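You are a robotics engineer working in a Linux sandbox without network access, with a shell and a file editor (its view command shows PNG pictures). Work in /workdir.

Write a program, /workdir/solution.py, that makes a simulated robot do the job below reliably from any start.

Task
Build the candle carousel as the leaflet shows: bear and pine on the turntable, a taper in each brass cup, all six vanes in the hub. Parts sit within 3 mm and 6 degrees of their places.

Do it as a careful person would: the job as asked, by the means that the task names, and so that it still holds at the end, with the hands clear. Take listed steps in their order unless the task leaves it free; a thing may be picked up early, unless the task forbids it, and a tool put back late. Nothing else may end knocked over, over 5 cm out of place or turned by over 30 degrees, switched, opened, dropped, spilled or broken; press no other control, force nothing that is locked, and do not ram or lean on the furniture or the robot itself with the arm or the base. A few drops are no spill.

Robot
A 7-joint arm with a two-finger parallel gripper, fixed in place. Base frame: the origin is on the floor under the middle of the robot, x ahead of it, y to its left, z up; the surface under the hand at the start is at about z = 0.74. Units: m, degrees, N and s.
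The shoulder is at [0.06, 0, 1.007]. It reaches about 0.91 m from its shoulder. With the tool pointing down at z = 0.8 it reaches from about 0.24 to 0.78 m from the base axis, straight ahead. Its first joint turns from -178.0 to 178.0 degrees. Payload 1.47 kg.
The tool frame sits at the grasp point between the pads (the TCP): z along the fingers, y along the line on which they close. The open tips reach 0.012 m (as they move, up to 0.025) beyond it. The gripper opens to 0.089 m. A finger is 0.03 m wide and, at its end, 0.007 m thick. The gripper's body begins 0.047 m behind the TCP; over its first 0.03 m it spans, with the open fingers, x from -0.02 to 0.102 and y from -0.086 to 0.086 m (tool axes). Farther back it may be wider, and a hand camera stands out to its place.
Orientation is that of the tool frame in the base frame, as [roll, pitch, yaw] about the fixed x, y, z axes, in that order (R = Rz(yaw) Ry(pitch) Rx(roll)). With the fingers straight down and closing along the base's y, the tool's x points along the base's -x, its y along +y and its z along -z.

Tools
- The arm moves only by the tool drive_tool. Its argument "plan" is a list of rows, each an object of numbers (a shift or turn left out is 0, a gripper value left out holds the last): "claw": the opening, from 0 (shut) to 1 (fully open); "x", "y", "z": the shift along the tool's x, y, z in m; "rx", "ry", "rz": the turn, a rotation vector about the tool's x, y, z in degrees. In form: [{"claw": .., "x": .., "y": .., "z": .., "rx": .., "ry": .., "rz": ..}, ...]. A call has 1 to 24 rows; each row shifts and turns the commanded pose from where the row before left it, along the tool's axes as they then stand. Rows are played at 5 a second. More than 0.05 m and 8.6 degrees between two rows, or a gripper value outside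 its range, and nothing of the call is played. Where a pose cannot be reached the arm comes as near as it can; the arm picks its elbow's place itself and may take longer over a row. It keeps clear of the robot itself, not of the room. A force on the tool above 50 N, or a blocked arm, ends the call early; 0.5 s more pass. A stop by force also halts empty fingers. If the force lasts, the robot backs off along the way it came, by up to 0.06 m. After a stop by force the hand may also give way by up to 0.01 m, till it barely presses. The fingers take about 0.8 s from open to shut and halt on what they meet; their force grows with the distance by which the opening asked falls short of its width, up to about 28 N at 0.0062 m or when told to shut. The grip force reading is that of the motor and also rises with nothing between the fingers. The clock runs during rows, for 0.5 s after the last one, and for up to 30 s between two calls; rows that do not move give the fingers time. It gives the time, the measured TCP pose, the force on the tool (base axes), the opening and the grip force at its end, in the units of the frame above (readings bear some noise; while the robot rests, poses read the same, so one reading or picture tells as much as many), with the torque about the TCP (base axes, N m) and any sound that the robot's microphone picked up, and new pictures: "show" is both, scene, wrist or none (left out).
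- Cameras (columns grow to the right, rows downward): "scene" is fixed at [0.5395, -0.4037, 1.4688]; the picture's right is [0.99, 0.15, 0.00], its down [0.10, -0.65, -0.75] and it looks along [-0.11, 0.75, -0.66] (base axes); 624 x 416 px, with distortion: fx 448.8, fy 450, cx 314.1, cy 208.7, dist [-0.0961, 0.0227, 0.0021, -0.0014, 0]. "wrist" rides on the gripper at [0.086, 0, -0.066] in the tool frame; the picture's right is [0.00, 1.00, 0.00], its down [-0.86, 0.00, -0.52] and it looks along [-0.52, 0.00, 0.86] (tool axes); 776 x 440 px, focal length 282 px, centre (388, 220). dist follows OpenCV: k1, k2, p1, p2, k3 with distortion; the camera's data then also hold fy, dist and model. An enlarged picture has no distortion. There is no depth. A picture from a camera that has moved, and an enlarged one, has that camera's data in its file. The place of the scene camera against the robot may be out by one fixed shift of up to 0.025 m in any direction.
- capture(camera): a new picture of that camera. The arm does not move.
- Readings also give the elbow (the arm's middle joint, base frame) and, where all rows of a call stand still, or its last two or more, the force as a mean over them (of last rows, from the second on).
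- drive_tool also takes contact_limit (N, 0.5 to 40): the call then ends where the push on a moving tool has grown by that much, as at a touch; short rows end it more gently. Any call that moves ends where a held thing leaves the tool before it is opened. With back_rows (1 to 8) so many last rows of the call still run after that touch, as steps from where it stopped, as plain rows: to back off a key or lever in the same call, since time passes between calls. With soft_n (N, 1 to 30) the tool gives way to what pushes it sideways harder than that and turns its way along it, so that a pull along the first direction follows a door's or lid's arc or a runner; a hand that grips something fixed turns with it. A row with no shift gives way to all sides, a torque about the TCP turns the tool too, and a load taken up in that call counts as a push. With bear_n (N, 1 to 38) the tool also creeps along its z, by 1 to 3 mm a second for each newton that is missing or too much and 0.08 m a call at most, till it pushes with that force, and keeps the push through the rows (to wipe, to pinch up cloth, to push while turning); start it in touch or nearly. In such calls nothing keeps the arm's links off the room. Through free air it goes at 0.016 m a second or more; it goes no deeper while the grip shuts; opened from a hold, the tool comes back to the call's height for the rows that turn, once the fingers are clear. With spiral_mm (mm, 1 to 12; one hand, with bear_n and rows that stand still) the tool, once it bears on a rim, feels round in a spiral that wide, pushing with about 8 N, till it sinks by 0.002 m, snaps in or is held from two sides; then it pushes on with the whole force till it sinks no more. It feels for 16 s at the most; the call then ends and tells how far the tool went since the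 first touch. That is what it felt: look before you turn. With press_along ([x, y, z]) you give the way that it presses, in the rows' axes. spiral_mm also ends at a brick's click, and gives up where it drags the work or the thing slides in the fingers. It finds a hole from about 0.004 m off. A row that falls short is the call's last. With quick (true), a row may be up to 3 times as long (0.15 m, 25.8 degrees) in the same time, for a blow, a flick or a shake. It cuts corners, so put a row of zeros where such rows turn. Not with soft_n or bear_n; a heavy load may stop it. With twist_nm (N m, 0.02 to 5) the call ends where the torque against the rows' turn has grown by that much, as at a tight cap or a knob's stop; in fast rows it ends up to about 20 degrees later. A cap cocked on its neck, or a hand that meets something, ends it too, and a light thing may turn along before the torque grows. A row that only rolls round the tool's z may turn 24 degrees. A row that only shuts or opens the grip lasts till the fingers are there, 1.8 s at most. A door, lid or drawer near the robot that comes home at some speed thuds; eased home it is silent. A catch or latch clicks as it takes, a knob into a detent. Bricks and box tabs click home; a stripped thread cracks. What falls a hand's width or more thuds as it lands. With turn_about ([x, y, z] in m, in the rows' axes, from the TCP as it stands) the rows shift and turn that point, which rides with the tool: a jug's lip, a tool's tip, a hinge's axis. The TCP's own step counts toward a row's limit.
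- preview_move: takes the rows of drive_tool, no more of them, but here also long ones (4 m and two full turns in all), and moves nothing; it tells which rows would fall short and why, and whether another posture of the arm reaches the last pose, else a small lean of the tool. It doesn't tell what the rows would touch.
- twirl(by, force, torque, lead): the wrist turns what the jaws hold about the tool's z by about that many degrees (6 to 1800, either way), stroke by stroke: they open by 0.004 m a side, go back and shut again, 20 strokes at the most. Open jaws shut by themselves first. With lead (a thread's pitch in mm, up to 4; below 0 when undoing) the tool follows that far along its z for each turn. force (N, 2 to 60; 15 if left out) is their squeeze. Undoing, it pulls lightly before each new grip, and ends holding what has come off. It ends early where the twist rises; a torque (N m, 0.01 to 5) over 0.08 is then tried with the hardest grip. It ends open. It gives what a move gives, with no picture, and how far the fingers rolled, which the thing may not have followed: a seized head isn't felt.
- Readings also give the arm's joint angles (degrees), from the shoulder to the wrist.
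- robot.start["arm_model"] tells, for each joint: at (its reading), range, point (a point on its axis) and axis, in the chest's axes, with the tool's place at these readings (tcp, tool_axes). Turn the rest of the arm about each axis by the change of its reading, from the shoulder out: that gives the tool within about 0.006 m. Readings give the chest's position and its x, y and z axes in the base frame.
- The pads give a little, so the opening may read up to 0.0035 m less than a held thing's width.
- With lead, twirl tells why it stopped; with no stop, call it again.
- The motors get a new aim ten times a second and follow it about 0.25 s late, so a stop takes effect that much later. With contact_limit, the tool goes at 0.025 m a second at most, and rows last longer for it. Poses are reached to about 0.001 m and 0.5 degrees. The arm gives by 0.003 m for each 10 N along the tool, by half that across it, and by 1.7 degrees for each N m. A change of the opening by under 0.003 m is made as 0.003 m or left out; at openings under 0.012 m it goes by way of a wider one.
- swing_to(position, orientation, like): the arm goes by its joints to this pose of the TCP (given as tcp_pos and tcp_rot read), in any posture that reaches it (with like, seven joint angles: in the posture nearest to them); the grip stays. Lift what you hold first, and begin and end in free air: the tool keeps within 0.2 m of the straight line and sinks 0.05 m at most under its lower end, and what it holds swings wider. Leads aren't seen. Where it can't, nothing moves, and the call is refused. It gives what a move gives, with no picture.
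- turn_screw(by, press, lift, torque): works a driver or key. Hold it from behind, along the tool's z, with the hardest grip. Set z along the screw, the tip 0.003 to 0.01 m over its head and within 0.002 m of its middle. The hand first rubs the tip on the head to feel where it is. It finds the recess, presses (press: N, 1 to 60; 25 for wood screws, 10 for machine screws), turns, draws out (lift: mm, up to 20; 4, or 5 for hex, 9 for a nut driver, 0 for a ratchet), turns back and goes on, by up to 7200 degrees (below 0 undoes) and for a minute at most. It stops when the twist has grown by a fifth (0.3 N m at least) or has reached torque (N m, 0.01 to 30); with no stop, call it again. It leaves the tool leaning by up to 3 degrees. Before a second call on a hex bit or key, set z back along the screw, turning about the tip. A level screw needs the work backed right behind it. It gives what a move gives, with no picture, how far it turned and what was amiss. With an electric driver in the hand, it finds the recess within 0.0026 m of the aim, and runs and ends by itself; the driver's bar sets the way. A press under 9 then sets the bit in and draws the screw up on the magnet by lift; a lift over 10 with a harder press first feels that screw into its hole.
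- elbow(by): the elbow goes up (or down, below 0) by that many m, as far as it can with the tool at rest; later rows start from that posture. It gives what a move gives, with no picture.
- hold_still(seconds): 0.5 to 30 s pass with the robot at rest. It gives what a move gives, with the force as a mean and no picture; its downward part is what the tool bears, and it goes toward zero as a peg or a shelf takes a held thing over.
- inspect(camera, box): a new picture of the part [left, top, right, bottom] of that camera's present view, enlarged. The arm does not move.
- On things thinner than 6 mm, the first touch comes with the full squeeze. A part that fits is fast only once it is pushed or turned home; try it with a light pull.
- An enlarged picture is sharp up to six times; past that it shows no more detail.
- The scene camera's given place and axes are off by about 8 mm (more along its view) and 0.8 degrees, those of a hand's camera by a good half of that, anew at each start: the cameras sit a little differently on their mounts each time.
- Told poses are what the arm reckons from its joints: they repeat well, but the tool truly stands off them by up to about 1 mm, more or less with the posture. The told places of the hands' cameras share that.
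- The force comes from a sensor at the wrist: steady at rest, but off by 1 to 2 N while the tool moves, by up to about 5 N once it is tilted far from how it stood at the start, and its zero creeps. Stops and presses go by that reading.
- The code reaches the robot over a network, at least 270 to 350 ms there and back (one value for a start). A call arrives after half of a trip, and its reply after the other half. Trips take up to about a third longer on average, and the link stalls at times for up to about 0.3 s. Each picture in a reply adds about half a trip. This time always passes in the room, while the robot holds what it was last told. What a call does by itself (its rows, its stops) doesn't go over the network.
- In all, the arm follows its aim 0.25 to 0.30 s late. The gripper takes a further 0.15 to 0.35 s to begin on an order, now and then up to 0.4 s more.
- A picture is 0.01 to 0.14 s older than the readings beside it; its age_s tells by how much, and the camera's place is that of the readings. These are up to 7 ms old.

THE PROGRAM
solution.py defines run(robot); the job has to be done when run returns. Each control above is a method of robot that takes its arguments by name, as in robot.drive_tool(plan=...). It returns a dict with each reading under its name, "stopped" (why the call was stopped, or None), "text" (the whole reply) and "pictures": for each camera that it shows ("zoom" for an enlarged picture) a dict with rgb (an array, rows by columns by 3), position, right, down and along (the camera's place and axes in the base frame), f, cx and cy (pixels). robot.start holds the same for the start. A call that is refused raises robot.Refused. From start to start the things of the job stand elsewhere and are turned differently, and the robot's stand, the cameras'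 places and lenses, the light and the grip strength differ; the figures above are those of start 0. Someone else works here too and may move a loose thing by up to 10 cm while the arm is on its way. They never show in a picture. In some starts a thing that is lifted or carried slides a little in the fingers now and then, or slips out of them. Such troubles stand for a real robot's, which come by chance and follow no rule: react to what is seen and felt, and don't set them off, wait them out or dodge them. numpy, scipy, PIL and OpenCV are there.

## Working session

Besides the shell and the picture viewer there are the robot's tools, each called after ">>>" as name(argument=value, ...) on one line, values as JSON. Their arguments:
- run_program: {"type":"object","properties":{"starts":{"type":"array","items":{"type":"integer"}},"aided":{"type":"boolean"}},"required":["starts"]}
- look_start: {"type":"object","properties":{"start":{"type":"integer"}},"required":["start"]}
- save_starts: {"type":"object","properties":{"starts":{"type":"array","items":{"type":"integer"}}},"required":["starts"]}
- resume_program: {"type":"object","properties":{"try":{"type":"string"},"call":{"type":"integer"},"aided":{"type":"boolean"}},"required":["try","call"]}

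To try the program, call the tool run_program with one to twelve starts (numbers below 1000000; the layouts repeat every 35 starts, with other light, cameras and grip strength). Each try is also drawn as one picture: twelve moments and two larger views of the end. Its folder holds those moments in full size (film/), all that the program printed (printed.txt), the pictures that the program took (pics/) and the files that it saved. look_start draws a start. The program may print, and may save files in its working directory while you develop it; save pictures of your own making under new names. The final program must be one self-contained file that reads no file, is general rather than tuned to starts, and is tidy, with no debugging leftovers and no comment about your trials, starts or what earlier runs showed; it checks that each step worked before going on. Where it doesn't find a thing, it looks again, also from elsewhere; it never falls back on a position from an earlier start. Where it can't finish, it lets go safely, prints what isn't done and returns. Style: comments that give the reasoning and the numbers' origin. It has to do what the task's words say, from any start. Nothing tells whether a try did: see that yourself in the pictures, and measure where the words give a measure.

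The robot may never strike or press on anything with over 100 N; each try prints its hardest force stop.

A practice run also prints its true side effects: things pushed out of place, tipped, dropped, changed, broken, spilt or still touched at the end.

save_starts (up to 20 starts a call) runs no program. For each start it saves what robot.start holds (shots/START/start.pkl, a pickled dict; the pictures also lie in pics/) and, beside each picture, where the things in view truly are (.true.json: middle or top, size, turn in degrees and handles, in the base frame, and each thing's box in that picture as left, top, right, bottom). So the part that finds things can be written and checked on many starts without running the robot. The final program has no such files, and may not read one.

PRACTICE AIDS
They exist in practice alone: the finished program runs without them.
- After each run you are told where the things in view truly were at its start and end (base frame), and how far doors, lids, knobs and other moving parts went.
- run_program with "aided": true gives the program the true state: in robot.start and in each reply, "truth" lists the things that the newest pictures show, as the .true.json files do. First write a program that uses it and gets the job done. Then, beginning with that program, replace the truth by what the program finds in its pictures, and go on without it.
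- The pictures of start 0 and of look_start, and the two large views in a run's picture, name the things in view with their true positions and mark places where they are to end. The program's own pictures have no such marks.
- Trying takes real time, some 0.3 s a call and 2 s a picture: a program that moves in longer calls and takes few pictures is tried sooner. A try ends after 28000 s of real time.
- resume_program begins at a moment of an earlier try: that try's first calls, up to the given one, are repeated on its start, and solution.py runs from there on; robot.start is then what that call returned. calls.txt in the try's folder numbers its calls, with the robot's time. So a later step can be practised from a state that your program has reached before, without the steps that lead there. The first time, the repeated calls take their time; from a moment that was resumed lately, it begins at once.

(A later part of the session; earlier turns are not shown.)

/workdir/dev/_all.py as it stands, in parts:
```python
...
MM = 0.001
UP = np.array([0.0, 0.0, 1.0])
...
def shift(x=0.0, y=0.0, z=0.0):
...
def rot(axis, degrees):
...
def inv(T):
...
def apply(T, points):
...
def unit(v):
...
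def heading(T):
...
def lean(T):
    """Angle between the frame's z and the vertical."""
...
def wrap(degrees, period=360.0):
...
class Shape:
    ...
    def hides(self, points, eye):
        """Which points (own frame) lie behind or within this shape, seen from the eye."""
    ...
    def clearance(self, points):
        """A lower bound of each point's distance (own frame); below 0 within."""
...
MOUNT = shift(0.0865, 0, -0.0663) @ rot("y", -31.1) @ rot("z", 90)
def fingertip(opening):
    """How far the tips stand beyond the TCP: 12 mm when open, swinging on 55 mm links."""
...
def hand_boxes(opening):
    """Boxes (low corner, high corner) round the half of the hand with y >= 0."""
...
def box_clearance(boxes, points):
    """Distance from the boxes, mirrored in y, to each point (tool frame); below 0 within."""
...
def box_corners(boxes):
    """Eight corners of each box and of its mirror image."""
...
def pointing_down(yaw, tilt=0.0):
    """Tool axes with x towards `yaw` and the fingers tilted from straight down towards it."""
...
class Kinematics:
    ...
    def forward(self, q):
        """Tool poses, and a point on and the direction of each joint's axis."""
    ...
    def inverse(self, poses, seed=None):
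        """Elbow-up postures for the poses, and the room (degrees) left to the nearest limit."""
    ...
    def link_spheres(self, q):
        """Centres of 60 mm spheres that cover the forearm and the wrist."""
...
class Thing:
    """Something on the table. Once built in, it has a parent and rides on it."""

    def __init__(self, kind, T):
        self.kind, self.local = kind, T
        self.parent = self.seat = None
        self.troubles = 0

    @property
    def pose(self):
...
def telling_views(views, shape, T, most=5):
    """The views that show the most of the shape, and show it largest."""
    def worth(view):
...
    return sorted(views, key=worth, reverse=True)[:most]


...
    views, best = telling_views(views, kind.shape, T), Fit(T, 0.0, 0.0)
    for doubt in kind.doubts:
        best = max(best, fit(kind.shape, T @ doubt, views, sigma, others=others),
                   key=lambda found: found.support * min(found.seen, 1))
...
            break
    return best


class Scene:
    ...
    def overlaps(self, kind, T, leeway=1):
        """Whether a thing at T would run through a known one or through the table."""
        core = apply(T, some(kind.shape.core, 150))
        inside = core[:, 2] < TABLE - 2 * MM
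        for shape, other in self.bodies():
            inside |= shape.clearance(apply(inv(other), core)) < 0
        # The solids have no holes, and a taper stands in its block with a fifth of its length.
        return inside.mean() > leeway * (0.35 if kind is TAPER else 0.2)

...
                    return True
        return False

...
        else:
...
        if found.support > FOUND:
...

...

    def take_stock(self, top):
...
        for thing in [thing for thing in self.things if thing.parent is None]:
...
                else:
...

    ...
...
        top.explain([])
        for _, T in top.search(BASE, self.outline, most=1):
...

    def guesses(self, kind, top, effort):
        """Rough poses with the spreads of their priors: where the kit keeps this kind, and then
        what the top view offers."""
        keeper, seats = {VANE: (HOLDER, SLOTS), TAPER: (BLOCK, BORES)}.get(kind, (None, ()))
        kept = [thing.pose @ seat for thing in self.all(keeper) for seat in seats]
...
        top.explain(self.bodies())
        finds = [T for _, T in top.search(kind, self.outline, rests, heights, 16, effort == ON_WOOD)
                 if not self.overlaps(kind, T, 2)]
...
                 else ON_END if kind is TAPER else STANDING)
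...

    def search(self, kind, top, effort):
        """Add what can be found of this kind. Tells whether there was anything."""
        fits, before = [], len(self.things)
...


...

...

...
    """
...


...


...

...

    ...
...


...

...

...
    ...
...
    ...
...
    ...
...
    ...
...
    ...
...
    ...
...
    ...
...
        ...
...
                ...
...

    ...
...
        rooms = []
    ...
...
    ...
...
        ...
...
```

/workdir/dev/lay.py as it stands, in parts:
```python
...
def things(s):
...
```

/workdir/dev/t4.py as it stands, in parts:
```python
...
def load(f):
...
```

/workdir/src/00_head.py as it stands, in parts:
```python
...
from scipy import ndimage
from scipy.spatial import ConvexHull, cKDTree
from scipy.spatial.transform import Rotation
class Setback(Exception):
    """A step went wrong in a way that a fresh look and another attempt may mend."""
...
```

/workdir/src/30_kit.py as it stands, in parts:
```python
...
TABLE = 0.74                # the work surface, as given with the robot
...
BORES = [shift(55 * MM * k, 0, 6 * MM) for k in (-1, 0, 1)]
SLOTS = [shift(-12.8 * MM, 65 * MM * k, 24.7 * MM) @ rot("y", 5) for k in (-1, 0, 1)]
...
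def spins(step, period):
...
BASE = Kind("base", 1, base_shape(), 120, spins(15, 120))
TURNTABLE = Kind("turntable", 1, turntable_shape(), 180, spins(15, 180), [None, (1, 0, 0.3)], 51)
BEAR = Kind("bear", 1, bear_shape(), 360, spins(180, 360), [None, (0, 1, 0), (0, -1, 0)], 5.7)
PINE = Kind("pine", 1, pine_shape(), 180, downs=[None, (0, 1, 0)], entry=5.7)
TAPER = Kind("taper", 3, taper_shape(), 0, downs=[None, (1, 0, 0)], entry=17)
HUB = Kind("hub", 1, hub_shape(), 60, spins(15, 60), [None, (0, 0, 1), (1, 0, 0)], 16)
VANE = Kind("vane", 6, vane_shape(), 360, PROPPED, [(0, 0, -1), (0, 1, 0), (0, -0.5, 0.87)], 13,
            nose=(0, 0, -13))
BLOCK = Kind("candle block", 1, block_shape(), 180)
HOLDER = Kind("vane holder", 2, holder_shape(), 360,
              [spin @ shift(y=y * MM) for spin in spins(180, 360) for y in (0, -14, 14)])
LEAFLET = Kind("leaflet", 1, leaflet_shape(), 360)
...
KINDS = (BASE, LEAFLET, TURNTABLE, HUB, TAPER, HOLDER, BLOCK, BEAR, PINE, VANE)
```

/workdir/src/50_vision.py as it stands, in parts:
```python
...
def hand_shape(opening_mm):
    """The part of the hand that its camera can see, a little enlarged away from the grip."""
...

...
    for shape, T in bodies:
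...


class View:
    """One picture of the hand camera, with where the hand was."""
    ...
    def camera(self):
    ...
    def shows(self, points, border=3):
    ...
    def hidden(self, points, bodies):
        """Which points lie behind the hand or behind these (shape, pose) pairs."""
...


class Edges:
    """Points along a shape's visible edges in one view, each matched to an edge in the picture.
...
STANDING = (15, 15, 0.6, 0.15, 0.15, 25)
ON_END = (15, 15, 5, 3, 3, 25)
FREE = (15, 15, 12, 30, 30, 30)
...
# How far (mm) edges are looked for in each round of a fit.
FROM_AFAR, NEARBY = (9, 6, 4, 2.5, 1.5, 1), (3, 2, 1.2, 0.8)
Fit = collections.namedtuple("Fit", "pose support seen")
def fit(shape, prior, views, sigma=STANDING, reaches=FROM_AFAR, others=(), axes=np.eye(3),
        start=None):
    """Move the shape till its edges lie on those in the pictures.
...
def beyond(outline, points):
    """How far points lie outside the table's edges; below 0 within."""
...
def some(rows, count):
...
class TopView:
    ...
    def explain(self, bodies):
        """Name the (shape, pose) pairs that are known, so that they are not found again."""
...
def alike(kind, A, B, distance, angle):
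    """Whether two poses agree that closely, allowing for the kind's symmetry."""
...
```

```bash
cd /workdir
cat > src/60_scene.py <<'E'


# ---------------------------------------------------------------------------
# What stands where
# ---------------------------------------------------------------------------

# The share of its edges that the pictures bear out: about a quarter for a wrong pose, a half for
# a small dark thing from afar, three quarters from close by.
GONE, FOUND, SURE = 0.27, 0.4, 0.65
# How a thing is searched for: by colour as it usually stands, by its edges where it lies on
# something of its own colour, and on any of its sides.
USUAL, ON_WOOD, FALLEN = range(3)
# The play of the carousel's bearings, as spreads about the seat; both spin freely.
PLAY = {TURNTABLE: (0.6, 0.6, 0.4, 0.8, 0.8, 15), HUB: (1.5, 1.5, 0.4, 1.5, 1.5, 15)}


class Thing:
    """Something on the table. Once built in, it has a parent and rides on it."""

    def __init__(self, kind, T):
        self.kind, self.local = kind, T
        self.parent = self.seat = None
        self.troubles = 0

    @property
    def pose(self):
        return self.local if self.parent is None else self.parent.pose @ self.local

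    def put(self, T):
        self.local = T if self.parent is None else inv(self.parent.pose) @ T

    def attach(self, parent, seat):
        T = self.pose
        self.parent, self.seat = parent, seat
        self.put(T)

    @property
    def body(self):
        return self.kind.shape, self.pose

    @property
    def cloud(self):
        return apply(self.pose, self.kind.shape.cloud)

    @property
    def corners(self):
        return apply(self.pose, self.kind.shape.corners)

    @property
    def centre(self):
        return apply(self.pose, self.kind.shape.centre)

    @property
    def standing(self):
        return lean(self.pose) < 3 and abs(self.pose[2, 3] - TABLE) < 2 * MM


def share_shown(view, shape, T, others=()):
    probes = apply(T, some(shape.cloud, 30))
    return (view.shows(probes) & ~view.hidden(probes, others)).mean()


def telling_views(views, shape, T, most=5):
    """The views that show the most of the shape, and show it largest."""
    def worth(view):
        distance = np.linalg.norm(view.camera[:3, 3] - apply(T, shape.centre))
        return share_shown(view, shape, T) ** 2 * view.f / distance
    return sorted(views, key=worth, reverse=True)[:most]


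def best_fit(kind, T, views, others, sigma=STANDING, enough=1.0):
    """Fit from T and from the poses that could be mistaken for it, till one is good enough."""
    views, best = telling_views(views, kind.shape, T), Fit(T, 0.0, 0.0)
    for doubt in kind.doubts:
        best = max(best, fit(kind.shape, T @ doubt, views, sigma, others=others),
                   key=lambda found: found.support * min(found.seen, 1))
        if best.support > (min(enough, 0.75) if kind is VANE else enough):
            break
    return best


class Scene:
    def __init__(self):
        self.things, self.outline, self.strangers = [], None, np.zeros((0, 3))

    def all(self, kind):
        return [thing for thing in self.things if thing.kind is kind]

    def one(self, kind):
        return next(iter(self.all(kind)), None)

    def loose(self, kind):
        return [thing for thing in self.all(kind) if thing.parent is None]

    def children(self, parent):
        return [thing for thing in self.things if thing.parent is parent]

    def family(self, thing):
        return [thing] + [kin for child in self.children(thing) for kin in self.family(child)]

    def bodies(self, *but):
        return [thing.body for thing in self.things if thing not in but]

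    def missing(self):
        return [kind for kind in KINDS if len(self.all(kind)) < kind.count]

    def forget(self, thing):
        gone = self.family(thing)
        self.things = [other for other in self.things if other not in gone]

    def overlaps(self, kind, T, leeway=1):
        """Whether a thing at T would run through a known one or through the table."""
        core = apply(T, some(kind.shape.core, 150))
        inside = core[:, 2] < TABLE - 2 * MM
        for shape, other in self.bodies():
            inside |= shape.clearance(apply(inv(other), core)) < 0
        # The solids have no holes, and a taper stands in its block with a fifth of its length.
        return inside.mean() > leeway * (0.35 if kind is TAPER else 0.2)

    def covered(self, thing):
        """Whether another loose part lies over this one."""
        cloud = thing.cloud
        tree = cKDTree(cloud[:, :2])
        for other in self.things:
            if other is not thing and other.parent is None and other.kind.entry:
                distance, index = tree.query(other.cloud[:, :2])
                over = distance < 2 * MM
                if over.any() and np.median(other.cloud[over, 2] - cloud[index[over], 2]) > 0:
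                    return True
        return False

    def refit(self, thing, views):
        """Bring a thing's pose up to date if the pictures bear it out; gives the fit."""
        kind, prior, others = thing.kind, thing.pose, self.bodies(thing)
        if thing.parent is None:
            sigma = STANDING if thing.standing else IN_SEAT if kind is TAPER and lean(prior) < 6 else FREE
        else:
            seat = thing.parent.pose @ thing.seat
            sigma = PLAY.get(kind, IN_SEAT)
            if kind in PLAY:
                prior = seat @ rot("z", heading(inv(seat) @ prior))
        found = fit(kind.shape, prior, telling_views(views, kind.shape, prior), sigma, NEARBY, others)
        if found.support < SURE and (thing.parent is None or kind in PLAY):
            found = max(found, best_fit(kind, prior, views, others, sigma, SURE + 0.1),
                        key=lambda other: other.support + 0.03 * (other is found))
        if found.support > FOUND:
            self.turn_least(thing, found.pose, views)
        return found

    def turn_least(self, thing, T, views):
        """Put the thing at T, or at the twin of T that suits what rides on it."""
        period, before = thing.kind.period or 360, heading(thing.pose)
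        spin = heading(T) - before
        if self.children(thing):
            T = T @ rot("z", wrap(spin, period) - spin)
        if self.children(thing) and abs(wrap(spin, period)) > 8:
            def suits(twin):
                thing.put(twin)
                return sum(fit(child.kind.shape, child.pose, views, IN_SEAT, NEARBY,
                               self.bodies(child)).support for child in self.children(thing))
            T = max((T @ twin for twin in spins(period, 360)), key=suits)
        thing.put(T)

    def take_stock(self, top):
        """Keep the loose things that are still in their places, and search for the rest."""
        for thing in [thing for thing in self.things if thing.parent is None]:
            if thing.kind is LEAFLET or self.refit(thing, top.views).support < FOUND:
                if thing.kind is BASE:
                    self.find_base(top)
                else:
                    self.forget(thing)
        self.search_all(top, (USUAL, FALLEN))

    def search_all(self, top, efforts):
        for effort in efforts:
            for kind in self.missing():
                while kind in self.missing() and self.search(kind, top, effort):
                    pass

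    def find_base(self, top):
        """Nothing else is as large and red, so its colour finds it, whatever stands on it."""
        top.explain([])
        for _, T in top.search(BASE, self.outline, most=1):
            if not self.all(BASE):
                self.things.append(Thing(BASE, T))
            base = self.one(BASE)
            self.turn_least(base, best_fit(BASE, T, top.views, []).pose, top.views)

    def guesses(self, kind, top, effort):
        """Rough poses with the spreads of their priors: where the kit keeps this kind, and then
        what the top view offers."""
        keeper, seats = {VANE: (HOLDER, SLOTS), TAPER: (BLOCK, BORES)}.get(kind, (None, ()))
        kept = [thing.pose @ seat for thing in self.all(keeper) for seat in seats]
        rests = (0,) if effort == USUAL else range(len(kind.rests))
        heights = (0, 12 * MM, 22 * MM)[:3 if effort != USUAL and kind.entry else 1 + (kind is VANE)]
        top.explain(self.bodies())
        finds = [T for _, T in top.search(kind, self.outline, rests, heights, 16, effort == ON_WOOD)
                 if not self.overlaps(kind, T, 2)]
        sigma = (FREE if kind is VANE or (effort != USUAL and kind.entry)
                 else ON_END if kind is TAPER else STANDING)
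        return ([(T, IN_SEAT) for T in kept if not self.overlaps(kind, T)]
                + [(T, sigma) for T in finds[:kind.count - len(self.all(kind)) + 2 + effort]])

    def search(self, kind, top, effort):
        """Add what can be found of this kind. Tells whether there was anything."""
        fits, before = [], len(self.things)
        for T, sigma in self.guesses(kind, top, effort):
            if kind is LEAFLET:
                # Its print is full of false edges, and its colour alone places it well enough.
                self.things.append(Thing(kind, T))
                return True
            if sigma is IN_SEAT:
                fits.append(fit(kind.shape, T, telling_views(top.views, kind.shape, T), sigma,
                                NEARBY, self.bodies()))
            elif not any(found.support > SURE and alike(kind, T, found.pose, 0.02, 45)
                         for found in fits):
                fits.append(best_fit(kind, T, top.views, self.bodies(), sigma))
        # Pale wood has strong edges all over, so a vane has to do better than other things.
        # Doubtful finds wait until the sure ones have explained their part of the pictures.
        least = SURE if effort == ON_WOOD else FOUND + 0.12 * (kind is VANE or effort == FALLEN)
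        least = max([least] + [found.support - 0.15 for found in fits if found.seen > 0.7])
        for found in sorted(fits, key=lambda found: -found.support):
            if (found.support > least and found.seen > 0.7 and kind in self.missing()
                    and not self.overlaps(kind, found.pose)):
                self.things.append(Thing(kind, found.pose))
        return len(self.things) > before
E
cat > src/70_planning.py <<'E'


# ---------------------------------------------------------------------------
# Grasps, and room for the hand
# ---------------------------------------------------------------------------

GAP = 4 * MM        # between an open pad and the part: the looks are good to about 1 mm
STANDOFF = 45 * MM  # how far the hand stands back from a grasp, along its fingers
# Added to the hand's boxes when planning; the fingers are measured closely, the body roughly.
PADDING = MM * np.array([0, 0.5, 2, 3, 3, 8, 8, 8, 8, 10])[:, None, None] * [[-1], [1]]

# tool is the tool's pose in the part's frame; a grasp that is not firm only serves to move a
# part to where it can be taken better.
Grasp = collections.namedtuple("Grasp", "tool width cost firm")
DOWNWARD = rot("x", 180)


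def padded_boxes(opening):
    boxes = hand_boxes(opening)
    return np.where(boxes == 0, 0, boxes + PADDING)


def pinches(centre, frames, width, pitches, depths, sides=(0,), cost=0.0, firm=True):
    """Grasps that close along each frame's y on a point of the part (mm).

    The fingers come along the frame's z, pitched about y. depths tell how far their tips go
    past the point, the best first, and sides how far it lies off the middle of the pads.
    """
    for frame, pitch, depth, side in itertools.product(frames, pitches, depths, sides):
        tool = (shift(*np.array(centre) * MM) @ frame @ rot("y", pitch)
                @ shift(side * MM, 0, depth * MM - fingertip(width * MM)))
        yield Grasp(tool, width * MM, cost + 0.08 * (depths[0] - depth) + 0.04 * abs(side), firm)


def both_ways(frame=DOWNWARD):
    return [frame, frame @ rot("z", 180)]


def fan(*angles):
    return sorted({sign * angle for angle in angles for sign in (1, -1)}, key=abs)


def vane_grasps():
    # With the peg towards the camera, it and its socket are seen as it goes in.
    for frame, cost in zip(both_ways(), (1.5, 0.0)):
        for roll in fan(0, 8, 16, 24, 32):
            # The pads turn the shank flat from 10 degrees off; beyond, it jams on its corners.
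            width = 7.8 * np.cos(np.radians(roll)) + 12 * abs(np.sin(np.radians(roll)))
            for x, depths in ((19, (4.5, 2.5)), (13, (4.5, 2.5))):
                yield from pinches((x, 0, 6), [rot("x", roll) @ frame], width, fan(0, 15, 30, 45),
                                   depths, cost=cost + abs(roll) / 12 + (19 - x) / 30, firm=abs(roll) < 10)
    for roll in fan(90, 100):
        yield from pinches((21, 0, 6), both_ways(rot("x", roll)), 12 + (abs(roll) > 90), fan(0, 20),
                           (3, 1.5), cost=2, firm=False)
    yield from pinches((0, 0, -7.5), both_ways(rot("z", 90)), 8, fan(0, 20, 40, 60), (5, 2),
                       (0, 7, -7), cost=3, firm=False)


def all_grasps(kind):
    around = [spin @ DOWNWARD for spin in spins(20, 360)]
    edgewise, sides = both_ways(rot("z", 90) @ DOWNWARD), (0, 7, -7)
    if kind is TURNTABLE:
        yield from pinches((0, 0, 143), around, 10, fan(0, 15, 30, 45), (6.5, 3), sides)
        yield from pinches((0, 0, 95), around, 18, fan(50, 65, 80), (10,), cost=1)
    elif kind in (BEAR, PINE):
        # By the faces; one that has fallen on a face is taken by its widest points.
        middle, ends, width = {BEAR: ((-2, 0, 33), (3.7, 0, 29), 45.6),
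                               PINE: ((0, 0, 34), (0, 0, 18.5), 38)}[kind]
        yield from pinches(middle, both_ways(), 8, fan(0, 15, 30, 40, 50, 60), (10, 5), sides)
        yield from pinches(ends, edgewise, width, fan(20, 35, 50, 65), (6, 3), sides, cost=4)
    elif kind is TAPER:
        yield from pinches((0, 0, 60), around, 18, fan(0, 15, 30, 45, 60), (10, 5), sides[:1])
    elif kind is HUB:
        yield from pinches((0, 0, 10), around, 56.4, fan(0, 15, 30, 45, 55, 65), (7, 3), sides)
        yield from pinches((0, 0, 9), around, 56.4, fan(115, 135, 160), (4,), sides, 4, False)
    else:
        yield from vane_grasps()


def opened(grasp):
    return grasp.width + 2 * GAP


@functools.lru_cache(None)
def grasps_of(kind):
    """The grasps in which the hand meets the part with its pads alone."""
    def fits(grasp):
        points = apply(inv(grasp.tool), kind.shape.cloud)
        points = points[points[:, 2] < 0.03]
        return (box_clearance(hand_boxes(grasp.width + 2.4 * MM), points).min() > 0.6 * MM
                and box_clearance(padded_boxes(opened(grasp))[2:], points).min() > 2 * MM)
    return [grasp for grasp in all_grasps(kind) if fits(grasp)]


class Space:
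    """The room that the table and the things on it leave; never told as more than 40 mm."""

    def __init__(self, scene, *but):
        clouds = [thing.cloud for thing in scene.things if thing not in but]
        self.cloud = np.vstack([*clouds, scene.strangers, [(0, 0, 0)]])
        self.tree = cKDTree(self.cloud)

    def for_hand(self, tool, opening):
        boxes, room = padded_boxes(opening), 0.04
        points = (self.cloud - tool[:3, 3]) @ tool[:3, :3]
        points = points[(points[:, 2] < 0.07) & (np.abs(points[:, 1]) < 0.13)
                        & (np.abs(points[:, 0] - 0.03) < 0.13)]
        # A thinned cloud narrows the search down to the points that can be the nearest.
        for stride, slack in ((16, 0.012), (1, 0)):
            if len(points):
                distance = box_clearance(boxes, points[::stride])
                room = min(room, distance.min())
                points = points[np.repeat(distance < room + slack + 0.02, stride)[:len(points)]]
        return min(room, apply(tool, box_corners(boxes))[:, 2].min() - TABLE)

    def for_points(self, points, radius=0.0):
        distance = self.tree.query(points, distance_upper_bound=radius + 0.04)[0].min()
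        return min(distance - radius, points[:, 2].min() - radius - TABLE, 0.04)

    def for_grasp(self, tool, grasp, rise):
        """The least room as the open hand comes or goes along its fingers, and as the shut one
        comes or goes straight up."""
        moves = [(tool @ shift(z=-back), opened(grasp)) for back in (0, 0.012, 0.027, STANDOFF)]
        moves += [(shift(z=up) @ tool, grasp.width) for up in np.arange(0, rise + 0.01, 0.018)]
        room = 1.0
        for T, opening in moves:
            room = min(room, self.for_hand(T, opening))
            if room < MM:
                break
        return room


# ---------------------------------------------------------------------------
# Choosing grasps, view points and ways
# ---------------------------------------------------------------------------

def posture_cost(joints, room):
    """Low for postures well within the joints' ranges, with elbow and forearm upright."""
    cost = 3 * np.clip(1 - room / 20, 0, 1) ** 2 + 0.3 * (joints[:, 2] ** 2 + joints[:, 4] ** 2)
    return np.where(room < 3, np.inf, cost)


def cheapest(costs, extra, patience=500):
    """The index for which costs + extra(index) is least, or None; extra is never below 0 and
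    takes long to work out."""
    choice, least = None, np.inf
    for count, index in enumerate(np.argsort(costs)):
        if costs[index] >= least or count > (60 if choice is not None else 0) + patience * (least > 6):
            break
        total = costs[index] + extra(index)
        if total < least:
            choice, least = index, total
    return choice


# Where a part is to go: its pose, how far above it the way down starts, and what that costs.
Goal = collections.namedtuple("Goal", "pose rise cost seat")


class Planner:
    def __init__(self, arm, scene):
        self.arm, self.chain, self.scene = arm, arm.chain, scene

    def bearing(self, point):
        """Azimuth and distance of a point from the shoulder."""
        x, y = point[:2] - self.chain.shoulder[:2]
        return np.degrees(np.arctan2(y, x)), np.hypot(x, y)

    def postures(self, tools):
        """Joints and costs for tool poses; fingers that point up or into the table are out."""
        joints, costs = np.zeros((len(tools), 7)), np.full(len(tools), np.inf)
        worth = (tools[:, 2, 2] < -0.25) & (tools[:, 2, 3] > TABLE)
        if worth.any():
            joints[worth], room = self.chain.inverse(tools[worth])
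            costs[worth] = posture_cost(joints[worth], room) + 0.5 * (1 + tools[worth, 2, 2])
        return joints, costs

    def station_cost(self, space, tool, joints, grasp, rise):
        """The cost of tight room around a grasp, and of the reach to the ends of its ways."""
        room = space.for_grasp(tool, grasp, rise)
        if room < MM or space.for_points(self.chain.link_spheres(joints[None])[0], 0.06) < 0.01:
            return np.inf
        ends = self.chain.inverse([tool @ shift(z=-STANDOFF), shift(z=rise) @ tool], joints)
        return 6 * max(0, 1 - room / (6 * MM)) ** 2 + 0.3 * posture_cost(*ends).max()

    def transfer(self, part, grasps, goals, held=False):
        """The best (grasp, goal) to take the part with and bring it to, or None."""
        space, tools = Space(self.scene, part), np.array([grasp.tool for grasp in grasps])
        costs = np.array([grasp.cost for grasp in grasps])
        if not held:
            taking, cost = self.postures(part.pose @ tools)
            costs = costs + cost
        pairs = list(itertools.product(np.flatnonzero(costs < np.inf), range(len(goals))))
        if not pairs:
            return None
        puts = np.array([goals[g].pose @ tools[k] for k, g in pairs])
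        putting, cost = self.postures(puts)

        @functools.lru_cache(None)
        def take_cost(k):
            return 0 if held else self.station_cost(space, part.pose @ tools[k], taking[k], grasps[k],
                                                    lift_height(part))

        def extra(index):
            k, g = pairs[index]
            if take_cost(k) == np.inf:
                return np.inf
            return take_cost(k) + self.station_cost(space, puts[index], putting[index], grasps[k],
                                                    goals[g].rise)

        index = cheapest(cost + [costs[k] + goals[g].cost for k, g in pairs], extra, 3000)
        return None if index is None else (grasps[pairs[index][0]], goals[pairs[index][1]])

    def free_spots(self, part, count=3):
        """Places well within the table, at an easy reach and far from other things."""
        cloud = Space(self.scene, part).cloud
        x, y = np.meshgrid(*2 * [np.arange(-0.7, 0.7, 0.02)])
        reach, places = np.hypot(x, y).ravel(), np.c_[x.ravel(), y.ravel()] + self.chain.shoulder[:2]
        free = np.minimum(cKDTree(cloud[:, :2]).query(places)[0], -beyond(self.scene.outline, places))
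        worth = np.minimum(free - part.kind.shape.radius, 0.06) - 2 * (reach - 0.45) ** 2
        worth[(free < part.kind.shape.radius + 0.01) | (reach < 0.3) | (reach > 0.68)] = -np.inf
        spots = []
        while len(spots) < count and worth.max() > -np.inf:
            spots.append((places[worth.argmax()], -20 * worth.max()))
            worth[np.linalg.norm(places - spots[-1][0], axis=1) < 0.08] = -np.inf
        return spots

    def resting_places(self, part):
        """Goals on the bare table. Best are those that leave the part on its usual side, and
        turned so that its usual grasp suits the arm."""
        kind, goals = part.kind, []
        landings = [(rest, 0 if index == 0 else 8) for index, rest in enumerate(kind.rests)]
        if kind is VANE:
            # Let go up to 26 degrees off its usual side, a vane falls onto that side.
            landings = [(kind.rests[0] @ rot("x", roll), abs(roll) / 20) for roll in fan(0, 13, 26)]
        usual = min(grasps_of(kind), key=lambda grasp: grasp.cost).tool
        for (place, spot_cost), spin in itertools.product(self.free_spots(part), spins(30, 360)):
            frame = shift(*place, TABLE) @ spin
            next_cost = min(self.postures((frame @ kind.rests[0] @ usual)[None])[1][0], 4)
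            for landing, cost in landings:
                corners = apply(landing, kind.shape.corners)
                T = frame @ shift(*-corners.mean(0)[:2], -corners[:, 2].min()) @ landing
                goals.append(Goal(T, 0.04, cost + spot_cost + 2 * next_cost + 1.2, None))
        return goals

    def view_point(self, points, distance, earlier, load, but, turned=False):
        """A tool pose and its joints from which the camera sees the points from a new side
        (or, with turned, with the hand turned anew)."""
        centre, tools, sights = points.mean(0), [], []
        rays = unit(np.array([(0, 0, 1), (0, -0.4, 1), (0.45, -0.2, 1), (-0.45, -0.2, 1)]))
        for yaw, tilt, ray in itertools.product(range(-150, 151, 30), (-10, 10, 30, 50), rays):
            T = pointing_down(self.bearing(centre)[0] + yaw, tilt)
            sights.append((T @ MOUNT)[:3, :3] @ ray)
            tools.append(shift(*(centre - distance * sights[-1] - (T @ MOUNT)[:3, 3])) @ T)
        tools, sights = np.array(tools), np.array(sights)
        joints, costs = self.postures(tools)
        costs += 0.3 * np.abs(joints - self.arm.joints).max(1) + 2.5 * (1 + sights[:, 2])
        for view in earlier:
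            apart = np.arccos(np.clip(sights @ unit(centre - view.camera[:3, 3]), -1, 1))
            costs += 3 * np.clip(1 - apart / np.radians(40), 0, 1)
            costs += 4 * turned * np.clip(tools[:, :3, 0] @ view.tool[:3, 0], 0, 1)
        space, bodies = Space(self.scene, *load[:1]), self.scene.bodies(*but, *load[:1])
        probes, hand = some(points, 30), hand_shape(round(self.arm.opening / MM))

        def extra(index):
            tool = tools[index]
            if self.room_at(space, joints[index:index + 1], load)[0] < 0.025:
                return np.inf
            own = [(hand, tool)] + [(load[0].kind.shape, tool @ load[1])] * len(load[:1]) if load else [(hand, tool)]
            return 4 * hidden(probes, (tool @ MOUNT)[:3, 3], bodies + own).mean()

        index = cheapest(costs, extra)
        return None if index is None else (tools[index], joints[index])

    def room_at(self, space, joints, load):
        """The room for hand, forearm and load (a part and its pose in the hand) in each posture."""
        rooms = []
        for tool, links in zip(self.chain.forward(joints)[0], self.chain.link_spheres(joints)):
            rooms.append(min(space.for_hand(tool, self.arm.opening), space.for_points(links, 0.06)))
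            if load:
                points = apply(tool @ load[1], some(load[0].kind.shape.cloud, 300))
                rooms[-1] = min(rooms[-1], space.for_points(points))
        return np.array(rooms)

    def above(self, tool, joints, height):
        """Joints for the tool raised to that height, moved in or out if the reach calls for it."""
        if height < tool[2, 3] + 0.02:
            return []
        outward = unit((tool[:3, 3] - self.chain.shoulder) * (1, 1, 0))
        raised = [shift(*(out * outward + (height - tool[2, 3]) * UP)) @ tool
                  for out in (0, -0.04, 0.04, -0.08, 0.08, -0.14, 0.14)]
        found, room = self.chain.inverse(raised, joints)
        return list(found[room > 1][:1])

    def route(self, goal, joints, load):
        """Postures to swing through: the lowest way up, over and down that keeps 30 mm from
        everything, except near its ends. Low, since a part that slips then falls least."""
        space, start = Space(self.scene, *load[:1]), self.arm.joints
        ends = self.chain.forward(np.array([start, joints]))[0][:, :3, 3]
        end_rooms = self.room_at(space, np.array([start, joints]), load)
        best, most = None, -np.inf
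        for height in ends[:, 2].min() + np.array([0, 0.04, 0.08, 0.13, 0.19, 0.26, 0.34]):
            way = [start, *self.above(self.arm.pose, start, height),
                   *self.above(goal, joints, height), joints]
            # Postures 1.5 degrees of the shoulder or 6 of the hand's roll apart: about 20 mm.
            steps = np.vstack([np.linspace(a, b, 2 + int((np.abs(b - a) * SWEEP).max() / 0.02))
                               for a, b in zip(way, way[1:])])
            away = np.linalg.norm(self.chain.forward(steps)[0][:, None, :3, 3] - ends, axis=2)
            wanted = np.minimum((0.7 * end_rooms + 0.2 * away).min(1), 0.03)
            spare = (self.room_at(space, steps, load) - wanted).min()
            if spare > most:
                best, most = way, spare
            if spare > -MM:
                break
        if most < -0.015:
            raise Setback("no free way for the arm")
        # swing_to keeps near the straight line, so a wide arc goes in pieces of 45 degrees.
        return [q for a, b in zip(best, best[1:])
                for q in np.linspace(a, b, 2 + int(abs(b[0] - a[0]) / np.radians(45)))[1:]]


# How far (m) the farthest point of hand or load moves for a radian of each joint.
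SWEEP = np.array([0.75, 0.75, 0.5, 0.55, 0.3, 0.35, 0.15])


def lift_height(part):
    """Enough to draw a part out of whatever holds it, and to clear the low things around."""
    return 0.04 + part.kind.entry * (part.kind is not TURNTABLE or part.parent is not None)
E
python3 - <<'E'
s=open('/workdir/src/00_head.py').read()
s=s.replace("import ConvexHull","import ConvexHull, cKDTree")
open('/workdir/src/00_head.py','w').write(s)
s=open('/workdir/src/50_vision.py').read()
s=s.replace("SETTLED = (2, 2, 0.8, 1.5, 1.5, 3)","IN_SEAT = (2, 2, 2, 3, 3, 4)")
a=s.index("        eye, hidden = self.camera[:3, 3], np.zeros"); b=s.index("class Edges")
s=s[:a]+'''        return hidden(points, self.camera[:3, 3], [(self.hand, self.tool), *bodies])


'''+s[b:]
s=s.replace('''class View:''','''def hidden(points, eye, bodies):
    behind = np.zeros(len(points), bool)
    for shape, T in bodies:
        behind |= shape.hides(apply(inv(T), points), apply(inv(T), eye))
    return behind


class View:''')
open('/workdir/src/50_vision.py','w').write(s)
s=open('/workdir/src/70_planning.py').read()
s=s.replace('''            own = [(hand, tool)] + [(load[0].kind.shape, tool @ load[1])] * len(load[:1]) if load else [(hand, tool)]
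''','''            own = [(hand, tool)] + ([(load[0].kind.shape, tool @ load[1])] if load else [])
''')
open('/workdir/src/70_planning.py','w').write(s)
E
cd dev; python3 - <<'E'
from lib import *
for k in (TURNTABLE,BEAR,PINE,TAPER,HUB,VANE):
    t0=time.time(); g=grasps_of(k); print(k.name,len(list(all_grasps(k))),len(g),sum(x.firm for x in g),round(time.time()-t0,1), sorted(collections.Counter((round(x.width*1e3),round(lean(x.tool@DOWNWARD)/5)*5) for x in g).items()))
E
```

```text
turntable 864 324 324 0.9 [((10, 0), 108), ((10, 15), 108), ((10, 30), 36), ((18, 65), 36), ((18, 80), 36)]
bear 228 218 218 0.8 [((8, 0), 12), ((8, 15), 24), ((8, 30), 24), ((8, 40), 24), ((8, 50), 20), ((8, 60), 18), ((46, 20), 24), ((46, 35), 24), ((46, 50), 24), ((46, 65), 24)]
pine 228 174 174 0.6 [((8, 0), 6), ((8, 15), 12), ((8, 30), 24), ((8, 40), 24), ((8, 50), 24), ((8, 60), 20), ((38, 35), 16), ((38, 50), 24), ((38, 65), 24)]
taper 324 324 324 0.3 [((18, 0), 36), ((18, 15), 72), ((18, 30), 72), ((18, 45), 72), ((18, 60), 72)]
hub 1512 1512 1188 3.2 [((56, 0), 108), ((56, 15), 216), ((56, 30), 216), ((56, 45), 216), ((56, 55), 216), ((56, 65), 216), ((56, 115), 108), ((56, 135), 108), ((56, 160), 108)]
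vane 636 362 108 0.9 [((8, 0), 8), ((8, 15), 12), ((8, 30), 12), ((8, 45), 8), ((8, 140), 12), ((8, 160), 24), ((8, 180), 12), ((9, 10), 16), ((9, 15), 24), ((9, 30), 20), ((9, 45), 8), ((11, 15), 16), ((11, 20), 20), ((11, 35), 16), ((11, 45), 8), ((12, 25), 16), ((12, 30), 26), ((12, 40), 16), ((12, 90), 16), ((13, 30), 16), ((13, 35), 24), ((13, 45), 20), ((13, 80), 12)]
```

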